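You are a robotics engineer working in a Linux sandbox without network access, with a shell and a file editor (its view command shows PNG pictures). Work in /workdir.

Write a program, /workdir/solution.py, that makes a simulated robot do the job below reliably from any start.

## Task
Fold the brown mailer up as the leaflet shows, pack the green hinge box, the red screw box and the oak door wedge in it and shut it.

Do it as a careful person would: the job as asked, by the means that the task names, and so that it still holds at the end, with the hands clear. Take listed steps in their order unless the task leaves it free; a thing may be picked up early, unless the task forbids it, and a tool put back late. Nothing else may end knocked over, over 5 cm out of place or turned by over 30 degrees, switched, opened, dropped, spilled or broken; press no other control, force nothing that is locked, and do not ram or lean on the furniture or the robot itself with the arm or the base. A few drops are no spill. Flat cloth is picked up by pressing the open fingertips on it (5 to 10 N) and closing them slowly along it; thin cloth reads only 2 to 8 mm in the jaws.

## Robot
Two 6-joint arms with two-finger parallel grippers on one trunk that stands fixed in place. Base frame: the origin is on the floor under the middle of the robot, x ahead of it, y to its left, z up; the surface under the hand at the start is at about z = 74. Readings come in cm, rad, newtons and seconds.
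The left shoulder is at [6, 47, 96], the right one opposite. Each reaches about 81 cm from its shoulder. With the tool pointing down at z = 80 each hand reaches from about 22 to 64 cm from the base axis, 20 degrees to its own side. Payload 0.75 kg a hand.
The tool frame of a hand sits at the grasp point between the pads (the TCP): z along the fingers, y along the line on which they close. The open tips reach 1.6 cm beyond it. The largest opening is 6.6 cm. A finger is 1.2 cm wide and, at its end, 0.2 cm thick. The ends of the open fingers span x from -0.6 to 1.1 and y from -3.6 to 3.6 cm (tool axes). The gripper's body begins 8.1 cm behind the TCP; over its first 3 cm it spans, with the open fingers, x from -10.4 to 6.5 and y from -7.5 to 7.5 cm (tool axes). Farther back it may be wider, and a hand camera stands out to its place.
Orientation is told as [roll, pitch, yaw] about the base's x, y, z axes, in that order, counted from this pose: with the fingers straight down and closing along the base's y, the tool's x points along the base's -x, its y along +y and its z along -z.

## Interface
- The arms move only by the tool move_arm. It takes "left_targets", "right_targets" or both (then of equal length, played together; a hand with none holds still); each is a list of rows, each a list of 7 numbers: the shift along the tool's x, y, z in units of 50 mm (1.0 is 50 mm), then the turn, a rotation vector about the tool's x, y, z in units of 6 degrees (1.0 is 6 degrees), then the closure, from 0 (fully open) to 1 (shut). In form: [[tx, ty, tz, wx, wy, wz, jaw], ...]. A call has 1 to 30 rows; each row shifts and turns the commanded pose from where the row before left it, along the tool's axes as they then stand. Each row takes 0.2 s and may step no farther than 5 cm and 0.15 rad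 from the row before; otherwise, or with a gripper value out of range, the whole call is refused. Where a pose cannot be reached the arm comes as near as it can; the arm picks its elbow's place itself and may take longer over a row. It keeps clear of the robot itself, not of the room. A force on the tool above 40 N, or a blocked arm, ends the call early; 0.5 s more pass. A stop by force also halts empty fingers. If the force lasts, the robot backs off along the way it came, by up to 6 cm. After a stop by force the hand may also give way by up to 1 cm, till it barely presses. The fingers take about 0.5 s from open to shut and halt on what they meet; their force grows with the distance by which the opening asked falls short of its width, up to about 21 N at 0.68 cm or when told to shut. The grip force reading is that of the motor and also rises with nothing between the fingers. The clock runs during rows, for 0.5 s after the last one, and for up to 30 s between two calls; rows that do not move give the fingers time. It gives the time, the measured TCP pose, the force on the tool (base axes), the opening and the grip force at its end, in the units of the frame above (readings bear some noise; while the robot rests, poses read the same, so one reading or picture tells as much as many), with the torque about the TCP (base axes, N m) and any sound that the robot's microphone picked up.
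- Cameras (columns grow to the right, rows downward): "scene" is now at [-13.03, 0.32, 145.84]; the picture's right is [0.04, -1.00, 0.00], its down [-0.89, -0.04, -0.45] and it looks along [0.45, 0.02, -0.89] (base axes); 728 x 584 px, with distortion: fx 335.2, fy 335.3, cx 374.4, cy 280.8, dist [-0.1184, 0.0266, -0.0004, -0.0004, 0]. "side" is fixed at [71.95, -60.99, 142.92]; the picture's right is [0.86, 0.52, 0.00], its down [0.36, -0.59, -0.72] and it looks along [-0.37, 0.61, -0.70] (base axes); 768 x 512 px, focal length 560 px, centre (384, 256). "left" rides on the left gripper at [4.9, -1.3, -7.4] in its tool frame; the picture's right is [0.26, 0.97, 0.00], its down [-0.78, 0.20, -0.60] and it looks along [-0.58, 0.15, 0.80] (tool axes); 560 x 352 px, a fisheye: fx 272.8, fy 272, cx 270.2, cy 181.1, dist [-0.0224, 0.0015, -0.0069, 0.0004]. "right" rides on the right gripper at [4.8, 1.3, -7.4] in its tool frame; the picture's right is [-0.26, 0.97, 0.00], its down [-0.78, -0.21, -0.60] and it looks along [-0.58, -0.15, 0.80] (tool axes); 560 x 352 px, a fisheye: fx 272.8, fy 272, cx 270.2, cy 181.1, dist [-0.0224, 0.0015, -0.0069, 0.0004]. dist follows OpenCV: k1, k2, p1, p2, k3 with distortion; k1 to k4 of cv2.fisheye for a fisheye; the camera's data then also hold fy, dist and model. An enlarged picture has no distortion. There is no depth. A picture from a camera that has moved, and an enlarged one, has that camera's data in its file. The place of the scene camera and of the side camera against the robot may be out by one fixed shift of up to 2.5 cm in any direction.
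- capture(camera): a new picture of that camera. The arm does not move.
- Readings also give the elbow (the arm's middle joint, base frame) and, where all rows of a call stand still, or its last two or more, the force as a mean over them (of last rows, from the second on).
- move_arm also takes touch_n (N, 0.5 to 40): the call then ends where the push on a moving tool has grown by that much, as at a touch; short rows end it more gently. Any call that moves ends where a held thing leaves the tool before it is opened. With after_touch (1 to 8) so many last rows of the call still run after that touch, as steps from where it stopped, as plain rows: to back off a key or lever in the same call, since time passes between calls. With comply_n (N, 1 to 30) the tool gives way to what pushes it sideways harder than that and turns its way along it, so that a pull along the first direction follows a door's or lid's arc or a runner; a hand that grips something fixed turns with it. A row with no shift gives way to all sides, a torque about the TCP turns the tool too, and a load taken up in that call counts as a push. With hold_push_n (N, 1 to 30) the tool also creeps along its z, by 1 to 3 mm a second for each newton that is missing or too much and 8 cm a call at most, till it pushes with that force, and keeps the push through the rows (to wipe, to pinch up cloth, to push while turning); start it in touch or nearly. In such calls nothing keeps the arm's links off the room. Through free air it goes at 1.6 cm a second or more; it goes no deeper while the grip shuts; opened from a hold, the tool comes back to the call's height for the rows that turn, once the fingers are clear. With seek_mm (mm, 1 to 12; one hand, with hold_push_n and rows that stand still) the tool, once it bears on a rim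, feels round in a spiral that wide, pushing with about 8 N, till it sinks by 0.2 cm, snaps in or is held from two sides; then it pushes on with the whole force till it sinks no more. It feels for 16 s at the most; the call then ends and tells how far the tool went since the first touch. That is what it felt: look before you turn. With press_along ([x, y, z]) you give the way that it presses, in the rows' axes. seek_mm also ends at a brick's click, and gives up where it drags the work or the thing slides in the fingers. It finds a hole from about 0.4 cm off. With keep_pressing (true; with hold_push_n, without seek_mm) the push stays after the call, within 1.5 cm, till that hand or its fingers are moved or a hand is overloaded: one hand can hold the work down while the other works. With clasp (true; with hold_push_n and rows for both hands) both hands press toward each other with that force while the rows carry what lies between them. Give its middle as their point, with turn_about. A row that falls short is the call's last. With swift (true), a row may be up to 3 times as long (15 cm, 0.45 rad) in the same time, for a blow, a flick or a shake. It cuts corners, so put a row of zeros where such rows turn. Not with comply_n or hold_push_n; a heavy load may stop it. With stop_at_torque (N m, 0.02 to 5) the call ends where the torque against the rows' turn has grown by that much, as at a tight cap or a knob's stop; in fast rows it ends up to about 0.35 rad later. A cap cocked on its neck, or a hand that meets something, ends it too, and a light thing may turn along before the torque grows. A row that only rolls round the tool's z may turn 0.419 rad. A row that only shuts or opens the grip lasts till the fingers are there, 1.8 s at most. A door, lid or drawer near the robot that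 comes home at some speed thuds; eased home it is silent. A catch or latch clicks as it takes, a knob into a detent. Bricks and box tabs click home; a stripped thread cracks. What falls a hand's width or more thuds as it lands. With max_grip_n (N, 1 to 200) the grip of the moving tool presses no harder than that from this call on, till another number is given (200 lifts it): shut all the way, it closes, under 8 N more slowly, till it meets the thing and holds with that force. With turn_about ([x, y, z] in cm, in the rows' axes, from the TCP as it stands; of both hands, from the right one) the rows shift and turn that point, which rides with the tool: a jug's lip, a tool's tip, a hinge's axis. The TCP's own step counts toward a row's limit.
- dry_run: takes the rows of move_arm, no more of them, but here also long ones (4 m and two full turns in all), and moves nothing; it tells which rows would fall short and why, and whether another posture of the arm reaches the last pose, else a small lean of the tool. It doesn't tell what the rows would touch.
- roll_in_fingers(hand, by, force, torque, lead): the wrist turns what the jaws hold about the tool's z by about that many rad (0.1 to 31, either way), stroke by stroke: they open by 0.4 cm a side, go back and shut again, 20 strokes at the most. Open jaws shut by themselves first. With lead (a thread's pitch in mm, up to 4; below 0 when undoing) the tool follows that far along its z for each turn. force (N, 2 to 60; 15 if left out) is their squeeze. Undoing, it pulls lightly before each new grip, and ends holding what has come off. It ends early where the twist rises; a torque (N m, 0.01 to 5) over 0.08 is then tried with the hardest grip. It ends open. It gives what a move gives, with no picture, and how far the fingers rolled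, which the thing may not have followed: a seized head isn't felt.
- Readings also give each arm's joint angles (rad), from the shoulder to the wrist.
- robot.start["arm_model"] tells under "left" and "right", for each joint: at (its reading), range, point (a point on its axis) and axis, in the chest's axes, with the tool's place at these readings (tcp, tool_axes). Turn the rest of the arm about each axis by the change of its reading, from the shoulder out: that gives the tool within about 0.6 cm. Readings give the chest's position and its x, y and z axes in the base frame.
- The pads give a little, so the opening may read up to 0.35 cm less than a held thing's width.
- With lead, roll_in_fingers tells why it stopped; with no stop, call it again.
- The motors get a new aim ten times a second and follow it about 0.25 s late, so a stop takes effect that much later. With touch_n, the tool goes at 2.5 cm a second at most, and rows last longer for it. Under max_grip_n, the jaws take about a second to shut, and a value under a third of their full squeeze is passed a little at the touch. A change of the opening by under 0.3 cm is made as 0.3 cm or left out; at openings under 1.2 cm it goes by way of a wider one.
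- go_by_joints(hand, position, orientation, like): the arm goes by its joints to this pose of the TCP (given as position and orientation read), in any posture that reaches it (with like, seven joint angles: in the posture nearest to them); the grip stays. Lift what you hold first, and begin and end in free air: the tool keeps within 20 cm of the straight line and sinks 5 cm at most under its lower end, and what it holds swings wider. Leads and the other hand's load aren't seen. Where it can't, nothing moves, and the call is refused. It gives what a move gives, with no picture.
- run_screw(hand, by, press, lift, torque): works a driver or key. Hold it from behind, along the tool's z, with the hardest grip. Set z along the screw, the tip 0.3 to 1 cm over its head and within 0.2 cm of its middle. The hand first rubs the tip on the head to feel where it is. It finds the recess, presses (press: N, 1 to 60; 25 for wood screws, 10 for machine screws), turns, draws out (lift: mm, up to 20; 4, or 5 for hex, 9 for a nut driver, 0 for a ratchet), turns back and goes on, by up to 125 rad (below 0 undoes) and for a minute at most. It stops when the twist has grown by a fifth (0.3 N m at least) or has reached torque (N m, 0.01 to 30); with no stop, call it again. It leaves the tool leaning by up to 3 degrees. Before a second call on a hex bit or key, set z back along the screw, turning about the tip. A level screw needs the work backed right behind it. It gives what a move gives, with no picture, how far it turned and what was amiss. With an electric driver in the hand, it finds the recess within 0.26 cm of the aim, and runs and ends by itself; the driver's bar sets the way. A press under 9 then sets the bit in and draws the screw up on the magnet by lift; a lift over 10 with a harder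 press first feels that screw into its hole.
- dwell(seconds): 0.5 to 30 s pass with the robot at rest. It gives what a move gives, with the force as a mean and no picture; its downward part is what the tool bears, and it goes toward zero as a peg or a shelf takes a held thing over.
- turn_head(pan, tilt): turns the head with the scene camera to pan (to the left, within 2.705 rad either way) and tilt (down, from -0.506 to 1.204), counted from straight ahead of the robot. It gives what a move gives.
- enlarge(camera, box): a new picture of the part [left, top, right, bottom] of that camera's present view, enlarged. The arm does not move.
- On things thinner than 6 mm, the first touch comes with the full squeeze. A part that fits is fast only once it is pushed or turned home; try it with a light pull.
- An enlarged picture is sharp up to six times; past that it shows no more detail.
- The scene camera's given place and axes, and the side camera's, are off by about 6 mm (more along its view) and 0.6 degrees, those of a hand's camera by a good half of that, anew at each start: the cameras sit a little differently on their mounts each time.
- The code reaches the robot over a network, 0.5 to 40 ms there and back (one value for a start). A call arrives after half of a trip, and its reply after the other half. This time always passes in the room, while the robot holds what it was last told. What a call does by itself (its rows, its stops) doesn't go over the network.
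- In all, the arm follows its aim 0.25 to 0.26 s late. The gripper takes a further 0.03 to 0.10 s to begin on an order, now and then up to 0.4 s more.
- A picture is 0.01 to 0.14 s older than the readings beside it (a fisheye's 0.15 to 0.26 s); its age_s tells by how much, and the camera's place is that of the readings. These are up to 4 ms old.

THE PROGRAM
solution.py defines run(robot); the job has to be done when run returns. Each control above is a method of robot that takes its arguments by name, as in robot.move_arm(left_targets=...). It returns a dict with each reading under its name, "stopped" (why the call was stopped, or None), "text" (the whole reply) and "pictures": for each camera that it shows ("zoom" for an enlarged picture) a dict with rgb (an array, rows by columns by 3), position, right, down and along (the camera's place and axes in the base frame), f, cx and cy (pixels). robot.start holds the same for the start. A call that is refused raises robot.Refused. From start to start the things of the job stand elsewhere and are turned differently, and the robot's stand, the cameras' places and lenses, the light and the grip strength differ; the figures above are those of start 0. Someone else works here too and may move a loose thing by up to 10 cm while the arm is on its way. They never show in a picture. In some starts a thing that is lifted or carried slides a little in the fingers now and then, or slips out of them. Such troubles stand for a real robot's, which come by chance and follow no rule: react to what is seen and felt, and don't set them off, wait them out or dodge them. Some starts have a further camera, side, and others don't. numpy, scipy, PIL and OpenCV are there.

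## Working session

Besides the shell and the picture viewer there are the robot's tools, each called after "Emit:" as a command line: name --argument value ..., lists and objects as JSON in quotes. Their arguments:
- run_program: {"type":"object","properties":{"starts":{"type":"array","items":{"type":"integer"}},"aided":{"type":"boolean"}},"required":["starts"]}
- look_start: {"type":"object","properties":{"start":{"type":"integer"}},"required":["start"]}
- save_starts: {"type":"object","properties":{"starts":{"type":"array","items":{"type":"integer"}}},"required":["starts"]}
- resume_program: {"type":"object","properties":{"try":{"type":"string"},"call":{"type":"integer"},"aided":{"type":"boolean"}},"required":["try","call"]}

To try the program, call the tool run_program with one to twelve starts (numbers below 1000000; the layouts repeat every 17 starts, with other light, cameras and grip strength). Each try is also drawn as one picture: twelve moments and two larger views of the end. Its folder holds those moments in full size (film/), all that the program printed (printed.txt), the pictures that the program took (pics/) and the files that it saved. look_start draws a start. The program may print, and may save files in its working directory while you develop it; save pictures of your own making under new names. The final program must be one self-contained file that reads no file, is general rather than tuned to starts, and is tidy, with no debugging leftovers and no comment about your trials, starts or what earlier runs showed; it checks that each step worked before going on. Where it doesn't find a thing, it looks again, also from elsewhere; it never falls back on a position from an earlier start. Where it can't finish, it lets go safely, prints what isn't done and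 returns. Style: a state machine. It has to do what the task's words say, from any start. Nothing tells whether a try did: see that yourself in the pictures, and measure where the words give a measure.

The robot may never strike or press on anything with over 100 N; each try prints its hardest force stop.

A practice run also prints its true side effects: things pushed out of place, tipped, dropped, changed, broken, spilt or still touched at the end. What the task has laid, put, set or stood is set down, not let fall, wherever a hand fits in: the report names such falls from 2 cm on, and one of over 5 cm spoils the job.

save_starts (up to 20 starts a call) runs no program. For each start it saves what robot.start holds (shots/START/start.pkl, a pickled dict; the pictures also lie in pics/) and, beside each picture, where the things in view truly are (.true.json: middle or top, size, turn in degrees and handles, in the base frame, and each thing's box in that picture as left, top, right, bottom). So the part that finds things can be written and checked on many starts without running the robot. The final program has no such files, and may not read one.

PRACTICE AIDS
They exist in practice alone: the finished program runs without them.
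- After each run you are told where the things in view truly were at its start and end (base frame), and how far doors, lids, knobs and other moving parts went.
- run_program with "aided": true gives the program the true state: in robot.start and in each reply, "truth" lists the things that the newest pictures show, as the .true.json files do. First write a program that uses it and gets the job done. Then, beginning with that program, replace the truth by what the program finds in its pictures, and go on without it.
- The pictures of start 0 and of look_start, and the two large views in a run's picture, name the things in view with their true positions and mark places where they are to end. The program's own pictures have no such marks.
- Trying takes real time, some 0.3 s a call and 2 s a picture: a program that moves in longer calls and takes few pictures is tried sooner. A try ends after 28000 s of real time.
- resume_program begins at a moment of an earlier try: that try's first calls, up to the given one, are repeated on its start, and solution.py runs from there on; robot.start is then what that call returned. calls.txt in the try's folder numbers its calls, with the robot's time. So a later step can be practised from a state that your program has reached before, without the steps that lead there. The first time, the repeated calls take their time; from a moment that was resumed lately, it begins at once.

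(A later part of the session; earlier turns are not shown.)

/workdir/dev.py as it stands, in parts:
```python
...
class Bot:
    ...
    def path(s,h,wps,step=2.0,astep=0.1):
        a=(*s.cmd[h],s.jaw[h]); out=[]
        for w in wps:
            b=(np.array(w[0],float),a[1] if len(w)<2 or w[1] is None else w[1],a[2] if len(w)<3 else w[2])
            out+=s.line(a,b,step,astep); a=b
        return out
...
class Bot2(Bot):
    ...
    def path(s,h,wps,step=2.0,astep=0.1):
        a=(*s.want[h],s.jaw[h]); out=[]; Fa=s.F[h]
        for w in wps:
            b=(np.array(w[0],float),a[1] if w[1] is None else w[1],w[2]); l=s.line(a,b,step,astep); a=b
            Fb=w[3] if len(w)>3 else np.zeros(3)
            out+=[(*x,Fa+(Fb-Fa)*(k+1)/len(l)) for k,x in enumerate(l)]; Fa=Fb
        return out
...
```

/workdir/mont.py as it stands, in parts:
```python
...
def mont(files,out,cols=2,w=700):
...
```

View /workdir/v/fin_packed.png

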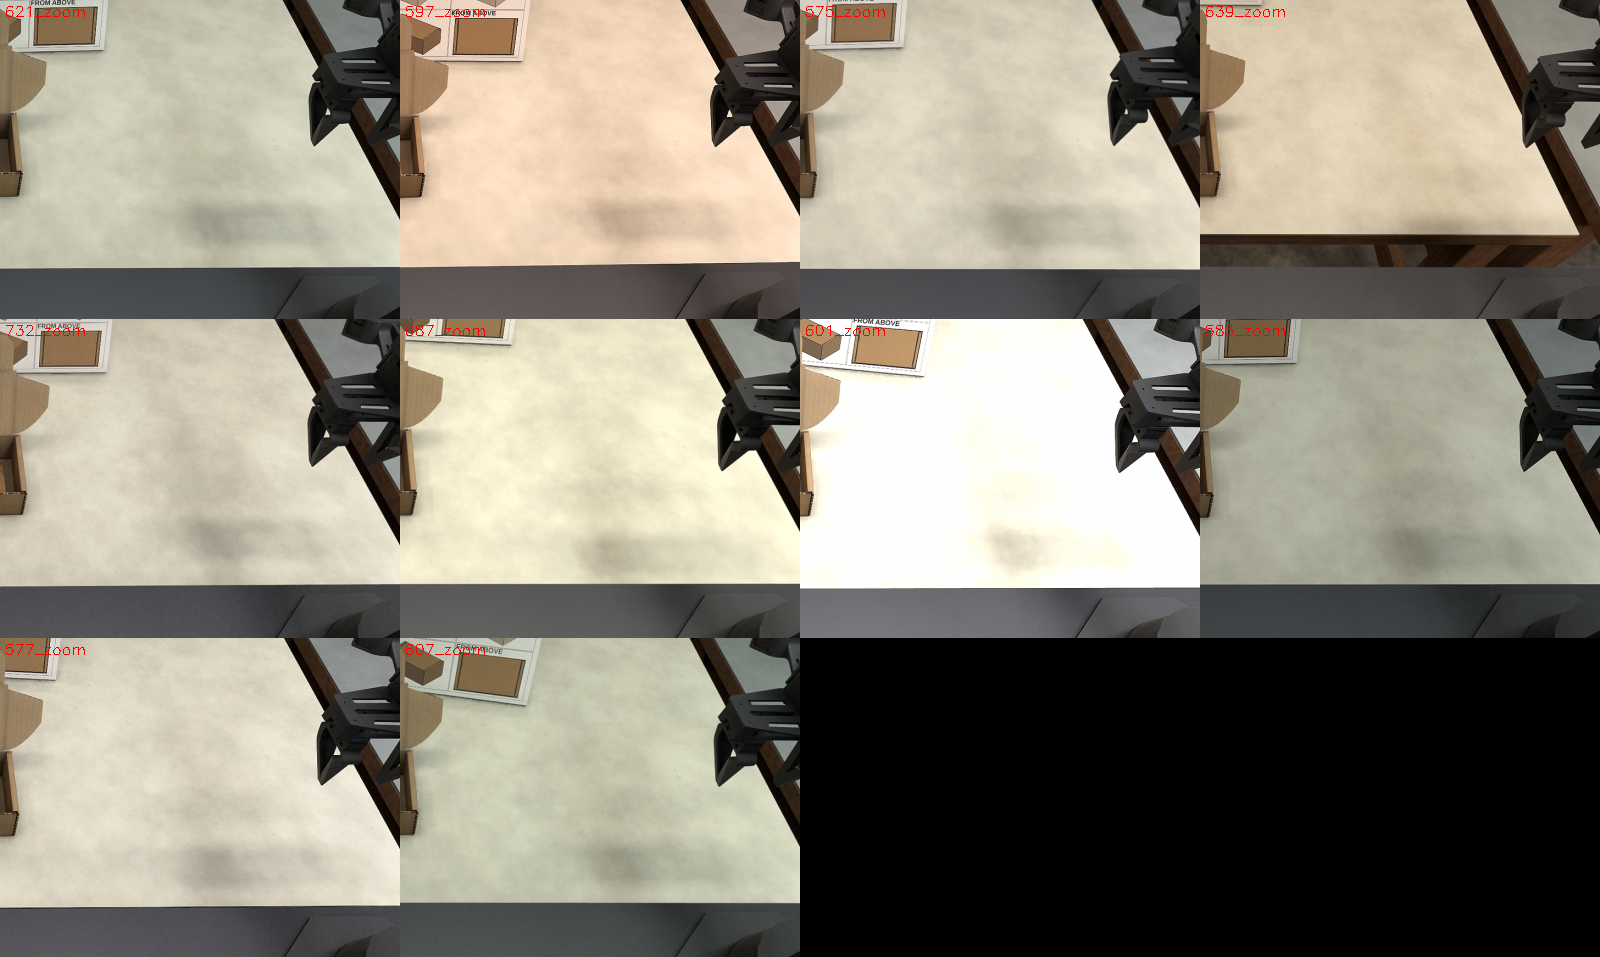

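View /workdir/v/fin_last.png

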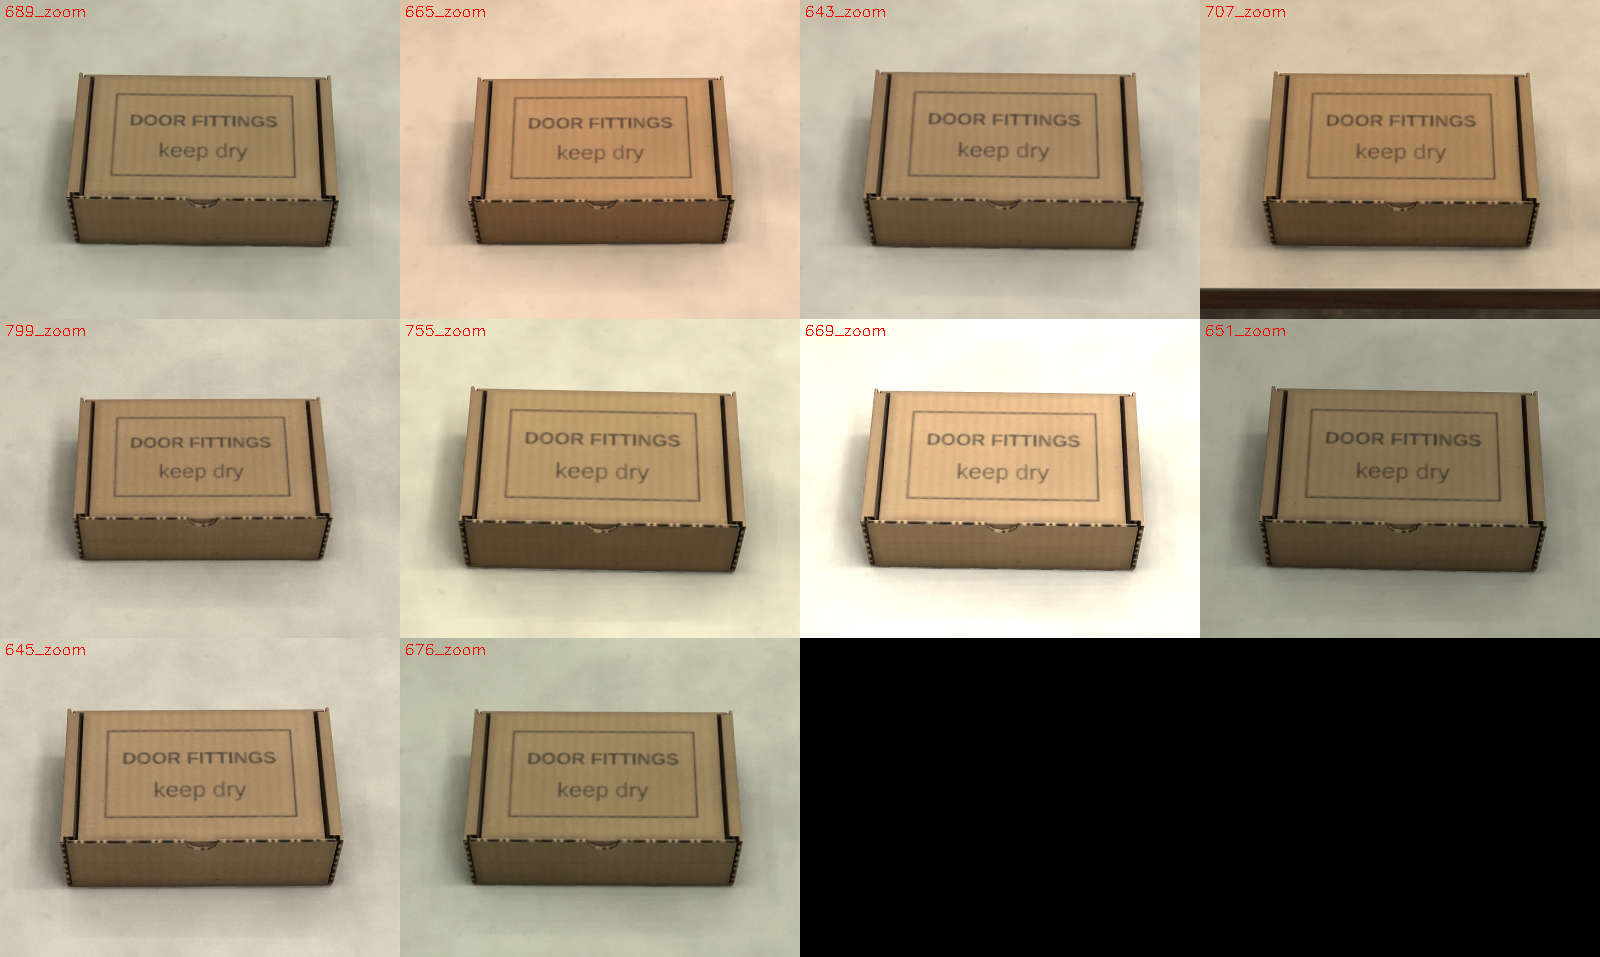

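```bash
cd /workdir && cat src/p9_job.py
```

```text
# --------------------------------------------------------------------------
# The job
# --------------------------------------------------------------------------

BLANK_MIDDLE = vec(0, 4.8, 0)   # the blank turns within 25 cm of this point
WORK_WIDTH = 36                 # the hands need the table this far to either side
BACK_WALL_PLACE = Place(39.2, 0.5, SQUARE + 2)
SIDES_PLACE = Place(38.6, 0, SQUARE + 1)
LOWER, UPPER = vec(1, 0, -1), vec(-1, 0, 1)
ENDS = {"front": -1, "back": 1}
TABS = 4
MOST_TRIES = 8
LOOKOUTS = (Spot(vec(25, 0, 20), aim(-90, 100), FULL_GAP), Spot(vec(24, 6, 18), aim(160, 80), FULL_GAP),
            Spot(vec(30, -2, 20), aim(45, 90), FULL_GAP))
SIDES_ROLLED = {f"{hand} {panel}": 90 for hand in HANDS
                for panel in ("front ear", "back ear", "outer wall", "wall top", "inner wall")}


def middle_of(blank, turn=0):
    """A frame at the middle of the flat blank, turned from square by an angle."""
    return Place(*(blank.origin + blank.axes @ BLANK_MIDDLE)[:2], SQUARE + turn)


def strip_point(wall, roll, along, under=0.15):
    """A point on a side's inner wall, its outer wall being raised and itself rolled by the given angles."""
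    ridge = vec(FLOOR_X, 0, CARD / 2) + (RIDGE_X - FLOOR_X) * slope(wall) + (INNER_X - RIDGE_X) * slope(wall + roll / 2)
    return ridge + along * slope(wall + roll) - under * slope(wall + roll + 90)


def astride(pitch, lean=0):
    """Tool axes with the jaws closing across a side wall."""
    return aim(180, pitch, 90) @ about_y(lean)


SIDE_PINCH = Spot(vec(9.24, 0, 2.6), astride(85, -20), 0.43)


def rocked(spot, angle):
    """A spot astride a side wall, with the jaws leaning further inward."""
    return spot._replace(axes=about_y(-angle) @ spot.axes)


def first_step(fold):
    """The state that is the first to bend a fold."""
    if "outer" in fold or "inner" in fold:
        return "curl_side", fold.split()[0]
    return ("lift_front_wall" if "front" in fold else "crease_tuck_flap" if "tuck" in fold else "lift_wing",)


def hand_at(place):
    return LEFT if place.y > 0 else RIGHT


def lid_folds(lid, wing=0, tuck=0):
    return {"back wall": 90, "lid": lid - 90, "left lid wing": wing, "right lid wing": wing, "tuck flap": tuck}


class Job(Bench):
    """The state machine: next_state chooses from what was last seen, and each state does one step."""

    def __init__(self, robot):
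        super().__init__(robot)
        self.first_place = self.front_wall_place = None
        self.items, self.packed, self.unpressed = {}, [], []
        self.floor_before = {}
        self.tries = Counter()

    def next_state(self):
        if self.mailer is None:
            return self.survey,
        if self.sight.arm_errors is None:
            return self.calibrate,
        return self.next_at_walls() or self.next_at_sides() or self.next_to_pack() or self.next_at_lid()

    def next_at_walls(self):
        """Steps while both sides lie flat."""
        mailer, folds = self.mailer, self.mailer.folds
        if not all(map(mailer.side_flat, HANDS)):
            return None
        for item, place in self.items.items():
            if abs(place.y) < WORK_WIDTH:
                return self.next_for_thing(self.set_aside, item)
        if folds["back wall"] < 22:
            if not mailer.near(self.first_place, 2.5, 6) or mailer.x < self.first_place.x - 1.3:
                middle = middle_of(mailer)
                return (self.fetch_blank if np.hypot((middle.x - 38) / 9.5, middle.y / 13) > 1 else self.place_blank),
            return (self.lift_wing if folds["left lid wing"] < 10 else self.raise_lid),
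        if folds["back wall"] < 78 and folds["front wall"] < 12:
            place, leeway, step = BACK_WALL_PLACE, (1.2, 4), self.fold_back_wall
        elif folds["front wall"] < 66 and not self.tries["fold_ear", RIGHT, "front"]:
            place, leeway = self.front_wall_place, (2.2, 6)
            step = self.lift_front_wall if folds["front wall"] < 12 else self.fold_front_wall
        else:
            place, leeway, step = SIDES_PLACE, (1.3, 4.5), None
        return (self.slide_blank, place) if not mailer.near(place, *leeway) else step and (step,)

    def next_at_sides(self):
        mailer, folds = self.mailer, self.mailer.folds
        if len(self.packed) == len(ITEMS):
            return None
        for hand, end in itertools.product(HANDS[::-1], ENDS):
            if folds[f"{hand} {end} ear"] < 70 and folds[f"{hand} outer wall"] < 24:
                return self.fold_ear, hand, end
        rolls = self.tries["roll_sides",]
        if not all(map(mailer.rolled, HANDS)):
            lowest = min(folds["front wall"], folds["back wall"])
            if self.tries["square_walls",] <= rolls * (lowest < 87) + (lowest < 83):
                return self.square_walls,
            for hand in HANDS:
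                if folds[f"{hand} outer wall"] < 24:
                    return (self.curl_side if mailer.side_flat(hand) else self.raise_side), hand
            return self.roll_sides,
        if self.unpressed:
            return self.press_ridge, self.unpressed[0]
        if self.body.clicks < TABS and rolls < 4 or not mailer.near(SIDES_PLACE, 3, 8):
            return self.roll_sides,
        return None

    def hidden_folds(self):
        """The folds that need no looking at: not made yet, or hidden or held by other panels."""
        unmade = [name for name in FOLDS if not self.tries[first_step(name)]]
        if self.packed:
            return unmade + [name for name in FOLDS if "lid" not in name and name not in ("back wall", "tuck flap")]
        raised = [hand for hand in HANDS if self.mailer.folds[f"{hand} outer wall"] > 24]
        return unmade + [f"{hand} {end} ear" for hand in raised for end in ENDS]

    def next_to_pack(self):
        return next((self.next_for_thing(self.pack, item) for item in ITEMS if item not in self.packed), None)

    def next_for_thing(self, step, item):
        """A step that picks a thing up, unless the thing had better be slid elsewhere first."""
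        stuck = self.tries[step.__name__, item] > 2 + 2 * self.tries["draw_in", item]
        awkward = item in self.items and (stuck or not self.grasp_ways(item, self.items[item]))
        return (self.draw_in if awkward else step), item

    def next_at_lid(self):
        folds, lid = self.mailer.folds, self.mailer.lid_angle()
        if min(folds[f"{hand} lid wing"] for hand in HANDS) < 75 or lid < 112:
            return self.fold_wings,
        if folds["tuck flap"] < 30:
            return self.crease_tuck_flap,
        if folds["tuck flap"] < 75:
            return self.tuck_in,
        return (self.press_lid,) if lid < 175 else None

    # Getting ready

    def survey(self):
        """Find the blank, the leaflet, the table's edge and the things to pack."""
        self.stand_aside()
        tries = self.tries["survey",] - 1
        self.body.call("turn_head", pan=0.2 * (0, 1, -1)[tries % 3], tilt=0.95)
        blank = self.sight.search(Mailer(0, 0, 0))
        view = TopView(self.sight.whole, blank)
        self.room.mailer, self.room.leaflet = blank, view.leaflet_foot()
        self.first_place = Place(np.clip(self.room.leaflet.x - 30.5, 31.5, 34.5), 0, SQUARE)
        self.front_wall_place = Place(max(39.5, view.near_edge() + 16), 0.5, SQUARE + 2)

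    def calibrate(self):
        """Show the blank to both hands' cameras from many postures."""
        middle = middle_of(self.mailer)
        frame, shots = Place(np.clip(middle.x - 5, 34, 42), np.clip(middle.y, -6, 6), SQUARE), []
        self.room.floor = TABLE_Z + 2.5
        for hand in HANDS:
            for tip, angles in CALIBRATION_VIEWS:
                try:
                    self.travel({hand: Spot(vec(*tip), aim(*angles), FULL_GAP)}, frame)
                except Trouble:
                    continue
                self.body.dwell(0.5)
                shots.append(self.sight.shot(hand))
            self.stand_aside()
        self.room.floor = TABLE_Z + 1.0
        before, self.room.mailer = self.mailer, self.sight.search(self.mailer)
        if not self.mailer.near(before, 0.3, 1):
            raise Trouble("the blank has been moved")
        self.room.mailer = self.sight.calibrate(shots, self.mailer)
        self.find_items()

    def fetch_blank(self):
        """Slide the blank in with one hand from where both cannot get at it."""
        start, goal = middle_of(self.mailer), middle_of(self.first_place)
        spot = Spot(vec(0, np.clip(goal.x - start.x, -6, 6), CARD), aim(180, 78), 4)
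        self.stand_aside()
        self.drag(spot, start, goal, [LEFT if start.y > 0 else RIGHT])

    def place_blank(self):
        """Turn and slide the flat blank till its lid points away from the robot."""
        turn = np.clip(wrap(SQUARE - self.mailer.yaw), -64, 64)
        start, goal = middle_of(self.mailer, -turn / 2), middle_of(self.first_place, turn / 2)
        self.drag(Spot(vec(9.4, 0, CARD), aim(180, 78)), start, goal)

    def slide_blank(self, place):
        self.drag(Spot(vec(11.5, -2.2, CARD), aim(180, 80)), self.mailer, place)

    # Back and front walls

    def lift_wing(self):
        """Bend one wing of the lid up a little, to get a finger under it."""
        self.lift_edge(LEFT, Spot(vec(3, 18.3, CARD), aim(150, 65), 4), 4,
                       vec(WING_X, 18.5, 0), OUTWARD, WING_END - WING_X, astride(76), 55)
        self.let_go(RIGHT, 0, 0, 5)
        self.expect({"left lid wing": 20})

    def raise_lid(self):
        """Take the lid by that wing and swing it up with the back wall, so that a finger fits behind them.

        The wing is bent flat again, out of the way of the side that will rise next to it.
        """
        def at(angle, wing, azimuth=20, force=0):
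            tip, turn = on_panel("right lid wing", {"back wall": angle, "right lid wing": wing}, 10.9, 15.9)
            return Spot(tip, turn @ aim(180 + azimuth, 0, -90), push=about_x(angle) @ UP * force)

        under = Spot(vec(10.7, 15.9, 0.75), aim(180, 40, -90), 5, OUTWARD)
        holder = Spot(vec(-1, max(-3.3, DECK_X + 11.2 - self.mailer.x), CARD), aim(90, 66), 4)
        self.hold(RIGHT, holder, 12, 5, under.moved(6, 0, 2.5))
        self.move({LEFT: [under.moved(4.3, 0, 0), under.moved(2.3, 0, -0.15), under]}, 0.8)
        self.move({LEFT: [under.moved(0, 0, 0.75).opened(0)]}, 0.15)
        self.pinch(LEFT)
        rows = ramp([(5, 38, 1, 1), (70, 16, 13, 2.4), (110, -16, 20, 3.2)], 5)
        self.move({LEFT: [at(*row) for row in rows]}, 1.2, 0.12)
        self.body.dwell(7)
        self.move({LEFT: [at(*row) for row in ramp([(58, -2), (105, -10)], 5)[::-1]]}, 1.5, 0.14)
        self.body.grip(LEFT, 5)
        self.move({LEFT: [at(58, -2).opened(5).backed(7)]}, 2.0)
        self.let_go(RIGHT, 0, 0, 5)
        self.expect({"back wall": 50, "left lid wing": 0})

    def pinch(self, *hands):
        self.move({hand: [self.spot(hand).opened(0)] * 3 for hand in hands})
        if not all(0.08 < self.arms[hand].width < 0.7 for hand in hands):
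            raise Trouble("the jaws hold no card")

    def fold_back_wall(self):
        """Push the back wall far over from behind, so that it springs back to upright."""
        def at(angle, radius, azimuth, pitch, force=0):
            tip = about_x(angle) @ vec(6, radius, -0.45) + vec(0, FLOOR_Y, CARD / 2)
            return Spot(tip, aim(180 + azimuth, pitch), push=about_x(angle) @ UP * force)

        rows = ramp([(25, 11, 5, 8, 0), (45, 11, 6, 8, 0), (65, 9, 14, 13, 1.5), (90, 6.2, 22, 22, 4),
                     (110, 5.4, 22, 30, 5), (125, 5.4, 22, 33, 7), (150, 5.4, 22, 38, 11)], 5,
                    max(30, self.mailer.folds["back wall"] - 12))
        self.hold(RIGHT, Spot(vec(-1, -4.3, CARD), aim(102, 48), 4), 12, 4.5, at(*rows[0]).moved(11, 0, 0))
        self.move({LEFT: [at(*rows[0])]}, 2.0)
        self.move({LEFT: [at(*row) for row in rows]}, 1.0, 0.12)
        for force in (13, 16, 19):
            self.move({LEFT: [at(158, *rows[-1, 1:4], force)] * 5})
            _, y, z = self.spot(LEFT, measured=True).tip
            if np.degrees(np.arctan2(z - CARD / 2, y - FLOOR_Y)) > 142:
                break
        self.body.dwell(9)
        behind = at(62, 6, 22, 25)
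        self.move({LEFT: [at(*row[:4]) for row in rows[::-1] if row[0] > 95] + [behind, behind.moved(11, 0, 1)]}, 1.5)
        self.let_go(RIGHT, 0, 0, 4.5)
        self.expect({"back wall": 84, "lid": -22, "left back ear": -14, "right back ear": -16})

    def lift_front_wall(self):
        self.lift_edge(LEFT, EDGE_HOLD, 1.9,
                       vec(-4, -FLOOR_Y, 0), FRONT, 6.4, aim(90, 78, -90), 67)
        self.let_go(RIGHT, 2, 0, 1.5)
        self.expect({"front wall": 30})

    def fold_front_wall(self):
        """Push the front wall far over with the outer finger."""
        def at(angle, out, height, gap, force):
            return Spot(vec(-2, -FLOOR_Y - out, height), about_y(18) @ aim(90, 78, -90), gap, FRONT,
                        about_x(-angle) @ UP * force)

        rows = ramp([(5, 7.2, 1, WIDE, 0), (25, 5.3, 1, WIDE, 0), (45, 3.8, 2.7, WIDE, 2), (73, 1.25, 4.2, WIDE, 3.5),
                     (90, 0.1, 4.7, 3, 4), (110, -1.5, 4.5, 2.5, 5), (125, -2.6, 4, 2.5, 7),
                     (146, -3.9, 2.85, 2.5, 9.5)], 5, np.clip(self.mailer.folds["front wall"] - 28, 5, 45))
        first = at(*rows[0, :4], 0)
        self.hold(RIGHT, EDGE_HOLD, 16, 1.9, first.moved(0, 0, 4.5))
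        self.move({LEFT: [first] + [at(*row) for row in rows],
                   RIGHT: [self.spot(RIGHT).pushing(0, -1, -16)]}, 0.8)
        self.body.dwell(8)
        self.move({LEFT: [at(*row[:3], 3.5, 0) for row in rows[::-1] if row[0] > 72] + [at(70, 2.2, 9, 3.5, 0)]}, 1.5)
        self.let_go(RIGHT, 2, 0, 1.5)
        self.expect({"front wall": 88, "left front ear": -18, "right front ear": -18})

    # Ears and sides

    def fold_ear(self, hand, end):
        """Sweep an ear inward with one finger and pinch it against its wall with the other."""
        s, wall = ENDS[end], self.mailer.folds[f"{end} wall"]
        ear = min(0, self.mailer.folds[f"{hand} {end} ear"])
        axes, inner = aim(180, 33) if s > 0 else aim(184, 38), vec(0, -s, 0)

        def at(angle, wall, outer, force):
            along, across = vec(0, s * cos(wall), sin(wall)), vec(0, -s * sin(wall), cos(wall))
            radial, ahead = (cos(a) * OUTWARD + sin(a) * across for a in (angle, angle + 90))
            x, y, _ = vec(EAR_X, s * FLOOR_Y, 0) + 1.5 * along + 3.3 * radial - 0.25 * ahead
            return Spot(vec(x, y, 1.6), axes, np.clip(outer - s * y, 0, WIDE), inner, force * ahead * [1, 1, 0])

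        behind = Spot(vec(12.4, s * (8.2 + 3.5 * cos(wall) - 5.3 * sin(ear)), 1.6), axes, 0.9, inner)
        self.hold(OTHER[hand], FLOOR_HOLD, 12, 8.5, behind.moved(4.4, 0, 0.4))
        self.move({hand: [behind]}, 2.0)
        rows = ramp([(ear, wall, 9.3, 0), (45, wall, 9.3, 1), (100, wall, 9.2, 2), (125, wall + 4, 7.4, 1.5),
< truncated lines 299-417 >
...er the leaflet nor the box."""
        behind, aside = view.x - self.room.leaflet.x, np.abs(view.y - self.room.leaflet.y)
        return (view.x < 74) & (behind < 15 * (aside > 26)) & ~(view.mailer & self.mailer.rolled(LEFT))

    def on_table(self, camera):
        """The things that a camera shows outside the box, with their places."""
        view = TopView(camera, self.mailer)
        found = {item: view.find(item, self.open_table(view)) for item in ITEMS if item not in self.packed}
        return {item: place for item, place in found.items() if place}

    def find_items(self):
        """See where the things lie; while one is missing, either side of the table is looked at enlarged."""
        self.stand_aside()
        self.items = self.on_table(self.sight.scene())
        for side in SIGN.values():
            if len(self.items) + len(self.packed) < len(ITEMS):
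                corners = list(itertools.product((22, 65), (15 * side, 58 * side), [TABLE_Z]))
                self.items = self.on_table(self.sight.enlarged(corners)) | self.items

    def locate(self, item):
        """Where a thing lies; if the head camera did not show it, the hands look from elsewhere."""
        for hand, spot in itertools.product(HANDS, LOOKOUTS):
            if item in self.items:
                break
            self.travel({hand: spot}, SIDES_PLACE)
            self.body.dwell(0.5)
            self.items = self.on_table(self.sight.hand(hand)) | self.items
        if item not in self.items:
            raise Trouble(f"the {item.name} is not to be seen")
        return self.items[item]

    def grasp_ways(self, item, place):
        """The way points that take a thing lying at a place by its long sides, the best one last."""
        gap, options = min(FULL_GAP, item.size[1] + 2.4), []
        for lean, turn in itertools.product((0, 8, -8, 15, -15), (0, 180)):
            tip = vec(0.13 * cos(turn), 0, max(0.45, 0.15 + gap / 2 * sin(abs(lean))))
            way = place.way(Spot(tip, about_x(lean) @ aim(turn, 106), gap))
            ease = self.room.ease(hand_at(place), way)
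            low_enough = tip[2] + item.size[1] / 2 * sin(abs(lean)) < np.mean(item.size[2:]) - 0.2
            if ease is not None and low_enough:
                options.append((ease - 0.1 * abs(lean), way))
        return [way for _, way in sorted(options, key=lambda option: option[0])]

    def grasp_way(self, item, place):
        ways = self.grasp_ways(item, place)
        if not ways:
            raise Trouble(f"the jaws cannot get at the {item.name}")
        return ways[-1]

    def free_place(self, item):
        """The nearest place for a thing that is beside the work, within easy reach and clear of the others."""
        def trouble_at(spot):
            distances = {other: np.linalg.norm(spot.origin - place.origin) for other, place in self.items.items()}
            return distances.pop(item) + 10 * sum(max(0, 11 - distance) for distance in distances.values())

        xs, side = range(int(self.front_wall_place.x) - 8, 50, 2), -SIGN[hand_at(self.items[item])]
        return min((Place(x, side * y, 0) for y in (42, 47, 52) for x in xs), key=trouble_at)

    def draw_in(self, item):
        """Slide a thing that the jaws cannot get at toward a free place, under the fingertips."""
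        self.find_items()
        place = self.locate(item)
        hand, away = hand_at(place), place.origin - self.free_place(item).origin
        start = Place(place.x, place.y, np.degrees(np.arctan2(-away[0], away[1])))
        goal = Place(*(place.origin - min(9, np.linalg.norm(away)) * start.axes[:, 1])[:2], start.yaw)
        for pitch, roll in itertools.product((66, 80, 54), (0, 180)):
            spot = Spot(UP * np.mean(item.size[2:]), aim(90, pitch, roll), 1.4)
            if all(self.room.ease(hand, frame.way(spot, hand)) is not None for frame in (start, goal)):
                self.travel({hand: spot.moved(0, 0, 4)}, start)
                self.slide(spot, start, goal, [hand])
                return self.find_items()
        raise Trouble(f"the {item.name} is out of reach")

    def pick(self, item):
        """Take a thing off the table; gives the hand and the way point at which it was taken."""
        place = self.locate(item)
        hand = hand_at(place)
        for _ in range(3):
            way = self.grasp_way(item, place)
            self.room.travel({hand: way._replace(p=way.p + 6 * UP, gap=FULL_GAP)})
            self.body.dwell(0.5)
            view = TopView(self.sight.hand(hand), self.mailer)
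            near = np.hypot(view.x - place.x, view.y - place.y) < 17
            before, place = place, view.find(item, near & self.open_table(view))
            if place is None:
                raise Trouble(f"the {item.name} is not under the hand")
            self.items[item] = place
            if np.linalg.norm(place.origin - before.origin) < 1.5 and abs(wrap(place.yaw - before.yaw, 180)) < 15:
                break
        way = self.grasp_way(item, place)
        self.room.travel({hand: way._replace(p=way.p + 3.5 * UP)})
        self.body.move({hand: [way]}, 1.2)
        if self.arms[hand].pose()[0][2] > way.p[2] + 1.1:
            raise Trouble(f"a finger has landed on the {item.name}")
        self.body.grip(hand, 0)
        if not LEAST_WIDTH < self.arms[hand].width < item.size[1] + 0.5:
            raise Trouble(f"the jaws missed the {item.name}")
        return hand, way._replace(gap=0)

    def move_held(self, hand, way, step=2.0):
        self.body.move({hand: [way]}, step)
        if self.arms[hand].width < LEAST_WIDTH:
            raise Trouble("the thing has slipped out")

    def set_down(self, hand, way, above):
        """Lower what a hand holds from above a way point till it rests on something, and let go."""
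        arm, up = self.arms[hand], unit(above)
        for height in (2.4, 1.5, 0.7, 0.1):
            goal = way._replace(p=way.p + height * up)
            self.move_held(hand, goal, 1.2)
            if (arm.pose()[0] - goal.p) @ up > 0.55:
                break
        gap = min(FULL_GAP, arm.width + 0.8)
        self.body.grip(hand, gap)
        self.body.move({hand: [way._replace(p=way.p + above, gap=gap)]}, 1.5)

    def carry(self, item, deliver):
        """Pick a thing up and deliver it; where that fails, it is put back."""
        hand, start = self.pick(item)
        try:
            self.move_held(hand, start._replace(p=start.p + 3 * UP))
            deliver(hand)
        except Trouble:
            if self.arms[hand].width > LEAST_WIDTH and self.arms[hand].gap == 0:
                self.room.travel({hand: start._replace(p=start.p + 3 * UP)})
                self.set_down(hand, start, 5 * UP)
            raise

    def set_aside(self, item):
        """Put a thing that lies where the hands have to work further out."""
        def deliver(hand):
            end = self.grasp_way(item, self.free_place(item))._replace(gap=0)
            self.room.travel({hand: end._replace(p=end.p + 3 * UP)})
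            self.set_down(hand, end, 5 * UP)

        self.find_items()
        self.carry(item, deliver)
        self.find_items()

    def pack(self, item):
        """Lay a thing on the floor of the box, and see that it shows there."""
        def is_in():
            self.find_items()
            floor = box_floor(self.sight.whole, self.mailer)
            change = np.abs(floor - self.floor_before.setdefault(item, floor)).max(1)
            return np.mean(change > 0.12) > 0.05

        def deliver(hand):
            x = item.slot * SIGN[hand]
            tilt = -12 * np.sign(x) * (abs(x) > 2)
            height = CARD + 0.45 + self.arms[hand].width / 2 * sin(abs(tilt))
            down = Spot(vec(x, 0.4, height), about_y(tilt) @ aim(-90, 106))
            above = down.moved(*about_y(tilt) @ UP * 9)
            self.move_held(hand, self.mailer.way(self.spot(hand).at_height(above.tip[2]), hand))
            self.approach({hand: above})
            way = self.mailer.way(down, hand)
            self.set_down(hand, way, self.mailer.way(above, hand).p - way.p)

        self.expect(SIDES_ROLLED)
        if not is_in() or item in self.items:
            self.carry(item, deliver)
            if not is_in():
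                raise Trouble(f"the {item.name} does not show in the box")
        self.packed.append(item)

    # The lid

    def fold_wings(self):
        """Fold both wings square and carry the lid down by them till they are inside the box."""
        def at(lid, wing, gap=0, out=0):
            tip, turn = on_panel("right lid wing", lid_folds(lid, wing), WING_X + 2.8, LID_Y + 7.2, out)
            return Spot(tip, about_x(max(0, 86 - lid)) @ turn @ aim(258, 0, 90), gap)

        lid = self.mailer.lid_angle()
        wings = {hand: self.mailer.folds[f"{hand} lid wing"] for hand in HANDS}
        self.approach({hand: at(lid, wings[hand], 4).backed(5) for hand in HANDS})
        upright = max(lid, 86)
        self.move({hand: [at(lid, wings[hand], 4), at(upright, wings[hand], 1.5)] for hand in HANDS}, 1.0)
        self.pinch(*HANDS)
        self.move({hand: [at(upright, wing) for wing in np.linspace(wings[hand], 92, 8)]
                   + [at(angle, 92) for angle in np.linspace(upright, 122, 6)] for hand in HANDS}, 1.0, 0.08)
        self.room.mailer = self.mailer.moved_to(Place(36.5, -1, SQUARE))
        self.move(both([at(angle, 91) for angle in (122, 130, 138, 143, 148)]), 1.0, 0.08)
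        self.body.dwell(5)
        self.move(both([at(137, 89)]))
        self.move(both([at(137, 89, 2.2)] * 3))
        self.move(both([at(137, 89, 2.2).backed(4.5), at(135, 80, 2.2, 4).backed(7)]), 1.5)
        self.expect(lid_folds(128, 87))

    def hold_ridge(self, ready):
        """Hold the box by the top of its right side, the left hand standing ready."""
        top = Spot(vec(8.85, 2.4, 6.7), aim(180, 70), 3.5)
        self.approach({RIGHT: top.moved(2.7, 0, 1.3), LEFT: ready})
        self.move({RIGHT: [top.moved(0, 0, 0.9), top, top.pushing(-0.6, 0, -5), top.pushing(-1.7, 0, -14)]}, 0.7)
        if self.spot(RIGHT, measured=True).tip[2] < 6:
            raise Trouble("the hand slid off the side of the box")
        self.glance()

    def leave_ridge(self):
        spot = self.spot(RIGHT)
        self.move({RIGHT: [spot.moved(0.3, 0, 0), spot.moved(1.2, 0, 1.3), spot.moved(7, 0, 3.3)]})

    def crease_tuck_flap(self):
        """Pinch the tuck flap from the side and turn it past square."""
        def at(tuck, gap=0):
            tip, turn = on_panel("tuck flap", lid_folds(lid, tuck=tuck), 6.4, TUCK_Y + 3.1)
            return Spot(tip, turn @ aim(180, 0, -90), gap)

        lid, tuck = self.mailer.lid_angle(), self.mailer.folds["tuck flap"]
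        self.hold_ridge(at(tuck, 6).backed(6))
        self.move({LEFT: [at(tuck, 6)]}, 2.0)
        self.pinch(LEFT)
        self.move({LEFT: [at(angle) for angle in np.linspace(tuck, 102, 11)]})
        self.body.dwell(5)
        self.move({LEFT: [at(angle) for angle in (90, 75, 60, 48)]}, 1.5, 0.14)
        self.body.grip(LEFT, 2.5)
        self.move({LEFT: [at(48, 2.5).backed(9)]}, 2.0)
        self.leave_ridge()
        self.expect({"tuck flap": 47})

    def tuck_in(self):
        """Bend the tuck flap under with the lower finger and bring the lid down with the upper one."""
        def at(lid, tuck, pitch, play, force=0, downward=0, under=0.15):
            tip, flap = on_panel("tuck flap", lid_folds(lid, tuck=tuck), 1, TUCK_Y + 3.3, under)
            top, turn = on_panel("lid", lid_folds(lid), 1, TUCK_Y, 0.15)
            axes = aim(90, pitch, -90)
            gap = abs((top - tip) @ turn[:, 2] / (axes[:, 1] @ turn[:, 2]))
            return Spot(tip, axes, min(WIDE, gap + play), -UP, force * flap[:, 2] + downward * turn[:, 2])

        lid, tuck = self.mailer.lid_angle(), self.mailer.folds["tuck flap"]
        self.hold_ridge(at(lid, tuck, 52, 2, under=2.2))
        self.move({LEFT: [at(lid, tuck, 54, 2, under=0.5)]})
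        rows = [(lid + 2, tuck + 5, 56, 2, 1), (max(lid + 2, 134), 62, 57, 1.8, 2), (max(lid, 136), 74, 56, 1.5, 2.5),
                (138, 85, 55, 1.2, 3), (140, 98, 55, 0.6, 3.5), (141, 106, 55, 0.1, 4), (141, 114, 54, -0.1, 4, 1),
                (146, 114, 50, -0.1, 4, 2), (151, 114, 46, -0.1, 4, 2), (155, 113, 43, -0.1, 4, 2),
                (159, 112, 40, -0.1, 4, 2)]
        self.move({LEFT: [at(*row) for row in rows]}, 0.6)
        self.body.dwell(1)
        self.move({LEFT: [at(159, 112, 40, 0).backed(distance) for distance in (0, 6)]})
        self.leave_ridge()
        self.expect({"lid": 66, "tuck flap": 104})

    def press_lid(self):
        def at(lid, force=0, under=0.15):
            tip, _ = on_panel("lid", lid_folds(lid), 1, LID_Y + 9.3, under)
            return Spot(tip, aim(90, 65, -90), push=-force * UP)

        lid = min(self.mailer.lid_angle(), 170)
        self.hold_ridge(at(lid, under=2.5))
        self.move({LEFT: [at(*row) for row in ramp([(lid, 0), (174, 4), (183, 7)], 5)]}, 0.6)
        self.leave_ridge()
        self.body.dwell(6)
        self.move({LEFT: [at(180), at(180, under=4)]}, 0.7)
        self.expect(lid_folds(180, 89, 88))

    # Running

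    def back_off(self):
        """Let go and draw both hands back the way they point."""
        for hand, arm in self.arms.items():
            p, R = arm.pose()
            gap = min(FULL_GAP, arm.width + 2) if arm.width > arm.gap + 0.08 else arm.gap
            try:
                self.body.move({hand: [Way(p, R, gap, NO_PUSH)] * 3})
                self.body.move({hand: [Way(p - 6 * R[:, 2] + UP, R, gap, NO_PUSH)]})
            except Trouble as trouble:
                print(f"While backing off: {trouble}")

    def attempt(self, action, *arguments):
        """Do a step and tell whether it went through; if not, the hands let go."""
        try:
            action(*arguments)
            return True
        except (Trouble, ValueError, cv2.error) as trouble:
            print(f"{action.__name__}: {trouble}")
            self.back_off()
            return False

    def step(self, *state):
        """Do a state's step and look at what came of it; tells whether the mailer was seen."""
        self.attempt(*state)
        return self.sight.arm_errors is None or any(map(self.attempt, (self.inspect, self.search) * 2))

    def left_to_do(self):
        folded = self.mailer is not None and all(map(self.mailer.rolled, HANDS))
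        return (["folding the mailer up"] * (not folded)
                + [f"packing the {item.name}" for item in ITEMS if item not in self.packed] + ["shutting the lid"])

    def run(self):
        while state := self.next_state():
            name = state[0].__name__, *state[1:]
            self.tries[name] += 1
            if self.tries[name] > MOST_TRIES or not self.step(*state):
                print(f"Gave up at {name[0]}. Not done: {', '.join(self.left_to_do())}.")
                break
        self.attempt(self.stand_aside)


def run(robot):
    Job(robot).run()
```

```bash
cd /workdir && cat fin.py; cat mont.py; sed -n 1,5p runs/091_start1035/calls.txt; ls runs/091_start1035/pics | grep png | wc -l
```

```text
import sys,glob,re,os
from mont import mont
tag=sys.argv[1]
last=[];packed=[]
for d in sorted(glob.glob(f'runs/{tag}_start*')):
    fs=sorted(glob.glob(d+'/pics/*.png'),key=lambda f:int(os.path.basename(f).split('_')[0]))
    z=[f for f in fs if f.endswith('zoom.png')]
    last.append(z[-1])
    k=max(i for i,f in enumerate(fs) if f.endswith('scene.png'))
    packed.append([f for f in fs[k:] if f.endswith('zoom.png')][0])
    print(d,os.path.basename(packed[-1]),os.path.basename(last[-1]))
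mont(last,'v/fin_last.png',4,400); mont(packed,'v/fin_packed.png',4,400)
import sys,cv2,numpy as np
def mont(files,out,cols=2,w=700):
    ims=[]
    for f in files:
        i=cv2.imread(f) if isinstance(f,str) else f
        i=cv2.resize(i,(w,int(i.shape[0]*w/i.shape[1])),interpolation=cv2.INTER_AREA if i.shape[1]>w else cv2.INTER_CUBIC)
        if isinstance(f,str): cv2.putText(i,f.split('/')[-1][:-4],(4,16),0,0.5,(0,0,255),1)
        ims.append(i)
    rows=[]
    for k in range(0,len(ims),cols):
        r=ims[k:k+cols]; h=max(i.shape[0] for i in r)
        r=[np.vstack([i,np.zeros((h-i.shape[0],w,3),np.uint8)]) for i in r]
        while len(r)<cols: r.append(np.zeros((h,w,3),np.uint8))
        rows.append(np.hstack(r))
    cv2.imwrite(out,np.vstack(rows))
if __name__=='__main__':
    mont(sys.argv[4:],sys.argv[1],int(sys.argv[2]),int(sys.argv[3]))
1 3.1 s move_arm
2 4.3 s turn_head
3 4.3 s capture
4 5.0 s enlarge
5 9.7 s move_arm
238
```

```bash
cd /workdir && cat > fin.py <<'E'
import sys,glob,re,os,json,cv2,numpy as np
from mont import mont
tag=sys.argv[1]
last=[];packed=[]
for d in sorted(glob.glob(f'runs/{tag}_start*')):
    fs=sorted(glob.glob(d+'/pics/*.png'),key=lambda f:int(os.path.basename(f).split('_')[0]))
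    z=[f for f in fs if f.endswith('zoom.png')]
    st=d.split('start')[1]
    i=cv2.imread(z[-1]); cv2.putText(i,st,(10,60),0,2,(0,0,255),3); last.append(i)
    k=max(i for i,f in enumerate(fs) if f.endswith('scene.png'))
    i=cv2.imread([f for f in fs[:k] if f.endswith('zoom.png')][-1]) if len(sys.argv)>2 else None
    zs=[f for f in fs[k:] if f.endswith('zoom.png')]
    i=cv2.imread(zs[2] if len(zs)>2 else zs[-1]); cv2.putText(i,st,(10,60),0,2,(0,0,255),3); packed.append(i)
mont(last,'v/fin_last.png',4,400); mont(packed,'v/fin_packed.png',4,400)
E
export OMP_NUM_THREADS=1; python3 fin.py 091; ls runs/091_start1035/pics | grep png | sort -n | tr '\n' ' '
```

```text
000_left.png 000_right.png 000_scene.png 000_side.png 003_scene.png 004_zoom.png 008_left.png 011_left.png 015_left.png 019_left.png 023_left.png 026_left.png 030_left.png 034_left.png 038_left.png 041_left.png 045_left.png 048_left.png 054_right.png 057_right.png 061_right.png 065_right.png 069_right.png 072_right.png 076_right.png 080_right.png 084_right.png 087_right.png 091_right.png 094_right.png 097_scene.png 098_zoom.png 099_zoom.png 101_scene.png 103_scene.png 106_left.png 107_right.png 108_zoom.png 111_scene.png 114_left.png 129_scene.png 132_left.png 133_right.png 134_zoom.png 137_scene.png 140_right.png 155_scene.png 158_left.png 159_right.png 160_zoom.png 164_zoom.png 173_left.png 174_right.png 175_zoom.png 178_left.png 179_right.png 180_zoom.png 183_zoom.png 192_left.png 193_right.png 194_zoom.png 198_left.png 199_right.png 200_zoom.png 203_zoom.png 212_left.png 213_right.png 214_zoom.png 216_zoom.png 220_zoom.png 230_left.png 231_right.png 232_zoom.png 234_zoom.png 238_zoom.png 247_left.png 248_right.png 249_zoom.png 253_zoom.png 257_zoom.png 272_left.png 273_right.png 274_zoom.png 276_zoom.png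 284_left.png 285_right.png 286_zoom.png 289_zoom.png 293_zoom.png 305_left.png 306_right.png 307_zoom.png 309_zoom.png 313_zoom.png 322_left.png 323_right.png 324_zoom.png 331_scene.png 332_zoom.png 335_left.png 336_right.png 337_zoom.png 339_zoom.png 343_zoom.png 352_left.png 353_right.png 354_zoom.png 357_zoom.png 365_left.png 366_right.png 367_zoom.png 369_zoom.png 373_zoom.png 382_left.png 383_right.png 384_zoom.png 386_zoom.png 390_zoom.png 399_left.png 400_right.png 401_zoom.png 403_zoom.png 407_zoom.png 416_left.png 417_right.png 418_zoom.png 420_zoom.png 424_zoom.png 433_left.png 434_right.png 435_zoom.png 437_zoom.png 441_zoom.png 450_left.png 451_right.png 452_zoom.png 454_zoom.png 458_zoom.png 471_left.png 472_right.png 473_zoom.png 475_zoom.png 479_zoom.png 488_left.png 489_right.png 490_zoom.png 492_zoom.png 500_left.png 501_right.png 502_zoom.png 504_zoom.png 509_zoom.png 517_left.png 518_right.png 519_zoom.png 521_zoom.png 525_zoom.png 534_left.png 535_right.png 536_zoom.png 538_zoom.png 542_zoom.png 550_left.png 551_right.png 552_zoom.png 555_zoom.png 559_zoom.png 567_left.png 568_right.png 569_zoom.png 571_zoom.png 575_zoom.png 588_left.png 589_right.png 590_zoom.png 592_zoom.png 609_left.png 610_right.png 611_zoom.png 613_zoom.png 619_left.png 620_right.png 621_zoom.png 623_zoom.png 629_left.png 630_right.png 631_zoom.png 634_scene.png 637_left.png 645_zoom.png 653_scene.png 654_zoom.png 655_zoom.png 658_left.png 659_right.png 660_zoom.png 662_scene.png 665_right.png 673_zoom.png 682_scene.png 683_zoom.png 684_zoom.png 687_left.png 688_right.png 689_zoom.png 691_scene.png 694_right.png 708_left.png 709_right.png 710_zoom.png 712_scene.png 715_right.png 723_zoom.png 731_scene.png 732_zoom.png 733_zoom.png 736_left.png 737_right.png 738_zoom.png 740_zoom.png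 752_left.png 753_right.png 754_zoom.png 756_zoom.png 758_zoom.png 770_left.png 771_right.png 772_zoom.png 774_zoom.png 776_zoom.png 784_left.png 785_right.png 786_zoom.png 788_zoom.png 790_zoom.png 797_left.png 798_right.png 799_zoom.png 
```

View /workdir/v/fin_packed.png

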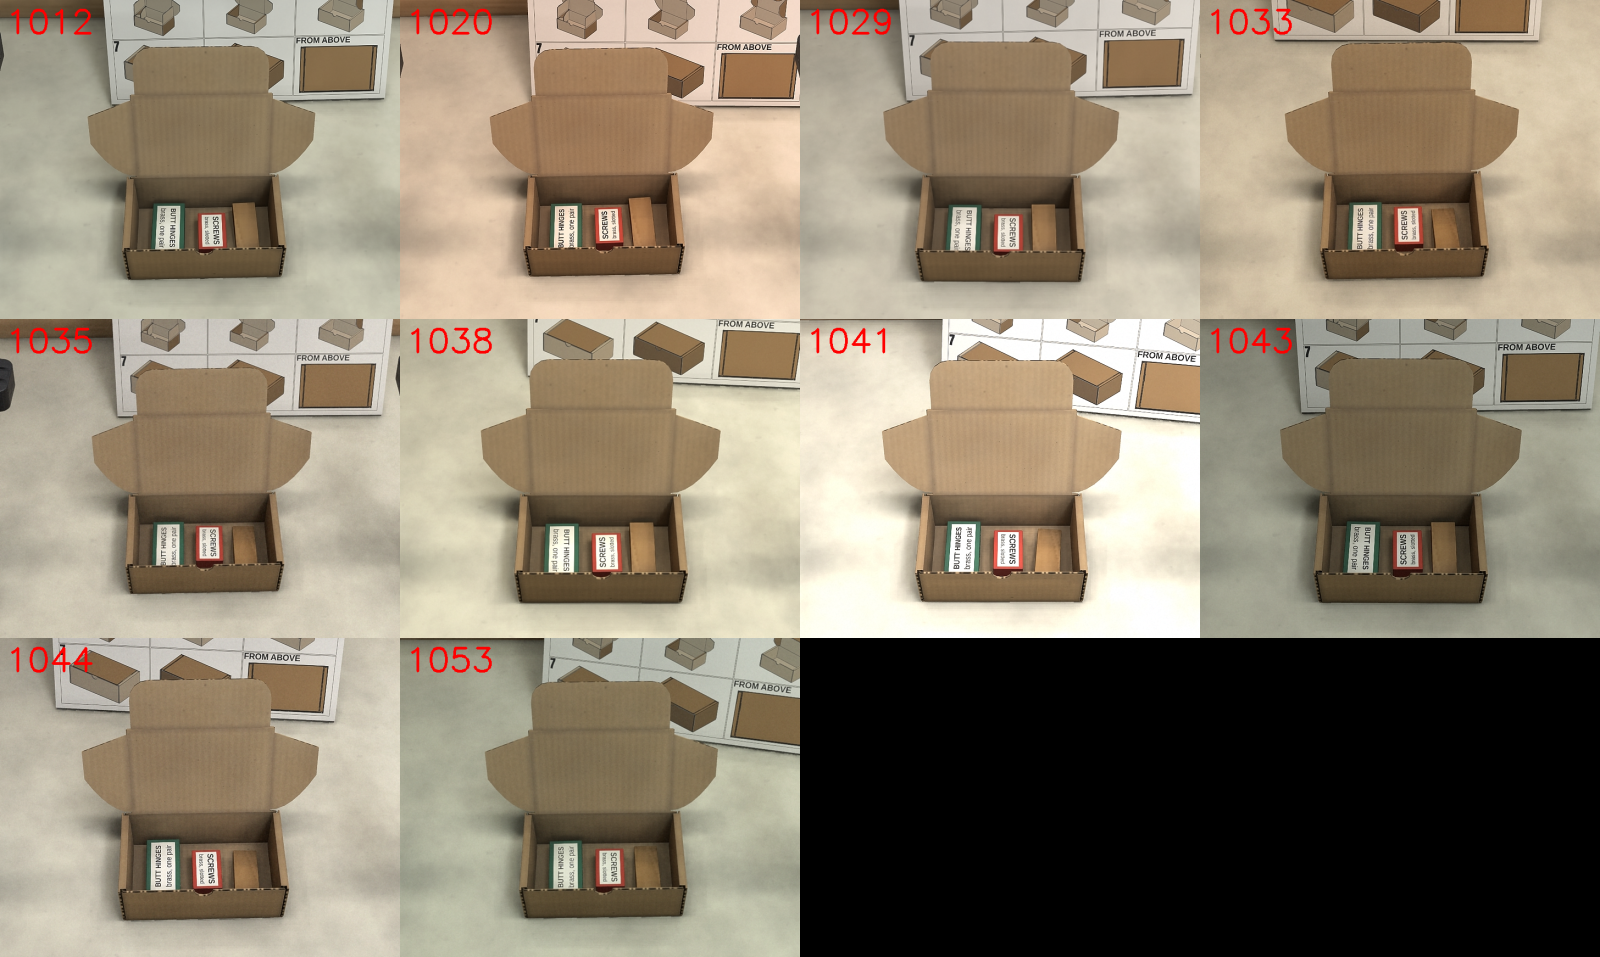

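```bash
cd /workdir && export OMP_NUM_THREADS=1; P=runs/091_start1035/pics; python3 mont.py v/a.png 4 400 $P/307_zoom.png $P/313_zoom.png $P/322_left.png $P/323_right.png $P/324_zoom.png $P/331_scene.png $P/332_zoom.png $P/337_zoom.png $P/691_scene.png $P/694_right.png $P/712_scene.png $P/715_right.png; ls runs/091_start1012/pics | grep png | sort -n | sed -n 30,60p | tr '\n' ' '; sed -n 630,665p runs/091_start1035/calls.txt
```

```text
094_right.png 097_scene.png 098_zoom.png 099_zoom.png 101_scene.png 103_scene.png 106_left.png 107_right.png 108_zoom.png 111_scene.png 115_left.png 129_scene.png 132_left.png 133_right.png 134_zoom.png 137_scene.png 140_right.png 151_left.png 152_right.png 153_zoom.png 156_scene.png 159_right.png 173_scene.png 176_left.png 177_right.png 178_zoom.png 181_zoom.png 190_left.png 191_right.png 192_zoom.png 196_zoom.png 630 1123.8 s move_arm
631 1124.9 s dwell
632 1124.9 s capture
633 1124.9 s capture
634 1125.0 s enlarge
635 1130.6 s move_arm
636 1130.6 s capture
637 1136.3 s move_arm
638 1137.4 s dwell
639 1137.4 s capture
640 1139.0 s move_arm
641 1140.2 s move_arm
642 1141.5 s move_arm
643 1142.4 s move_arm
644 1143.1 s move_arm
645 1144.2 s move_arm
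646 1145.3 s move_arm
647 1146.7 s move_arm
648 1147.8 s move_arm
649 1149.1 s move_arm
650 1156.1 s move_arm
651 1157.8 s move_arm
652 1158.8 s dwell
653 1158.9 s capture
654 1158.9 s capture
655 1159.0 s enlarge
656 1164.6 s move_arm
657 1164.6 s capture
658 1170.4 s move_arm
659 1171.4 s dwell
660 1171.4 s capture
661 1173.0 s move_arm
662 1174.2 s move_arm
663 1175.8 s move_arm
664 1176.9 s move_arm
665 1178.2 s move_arm
```

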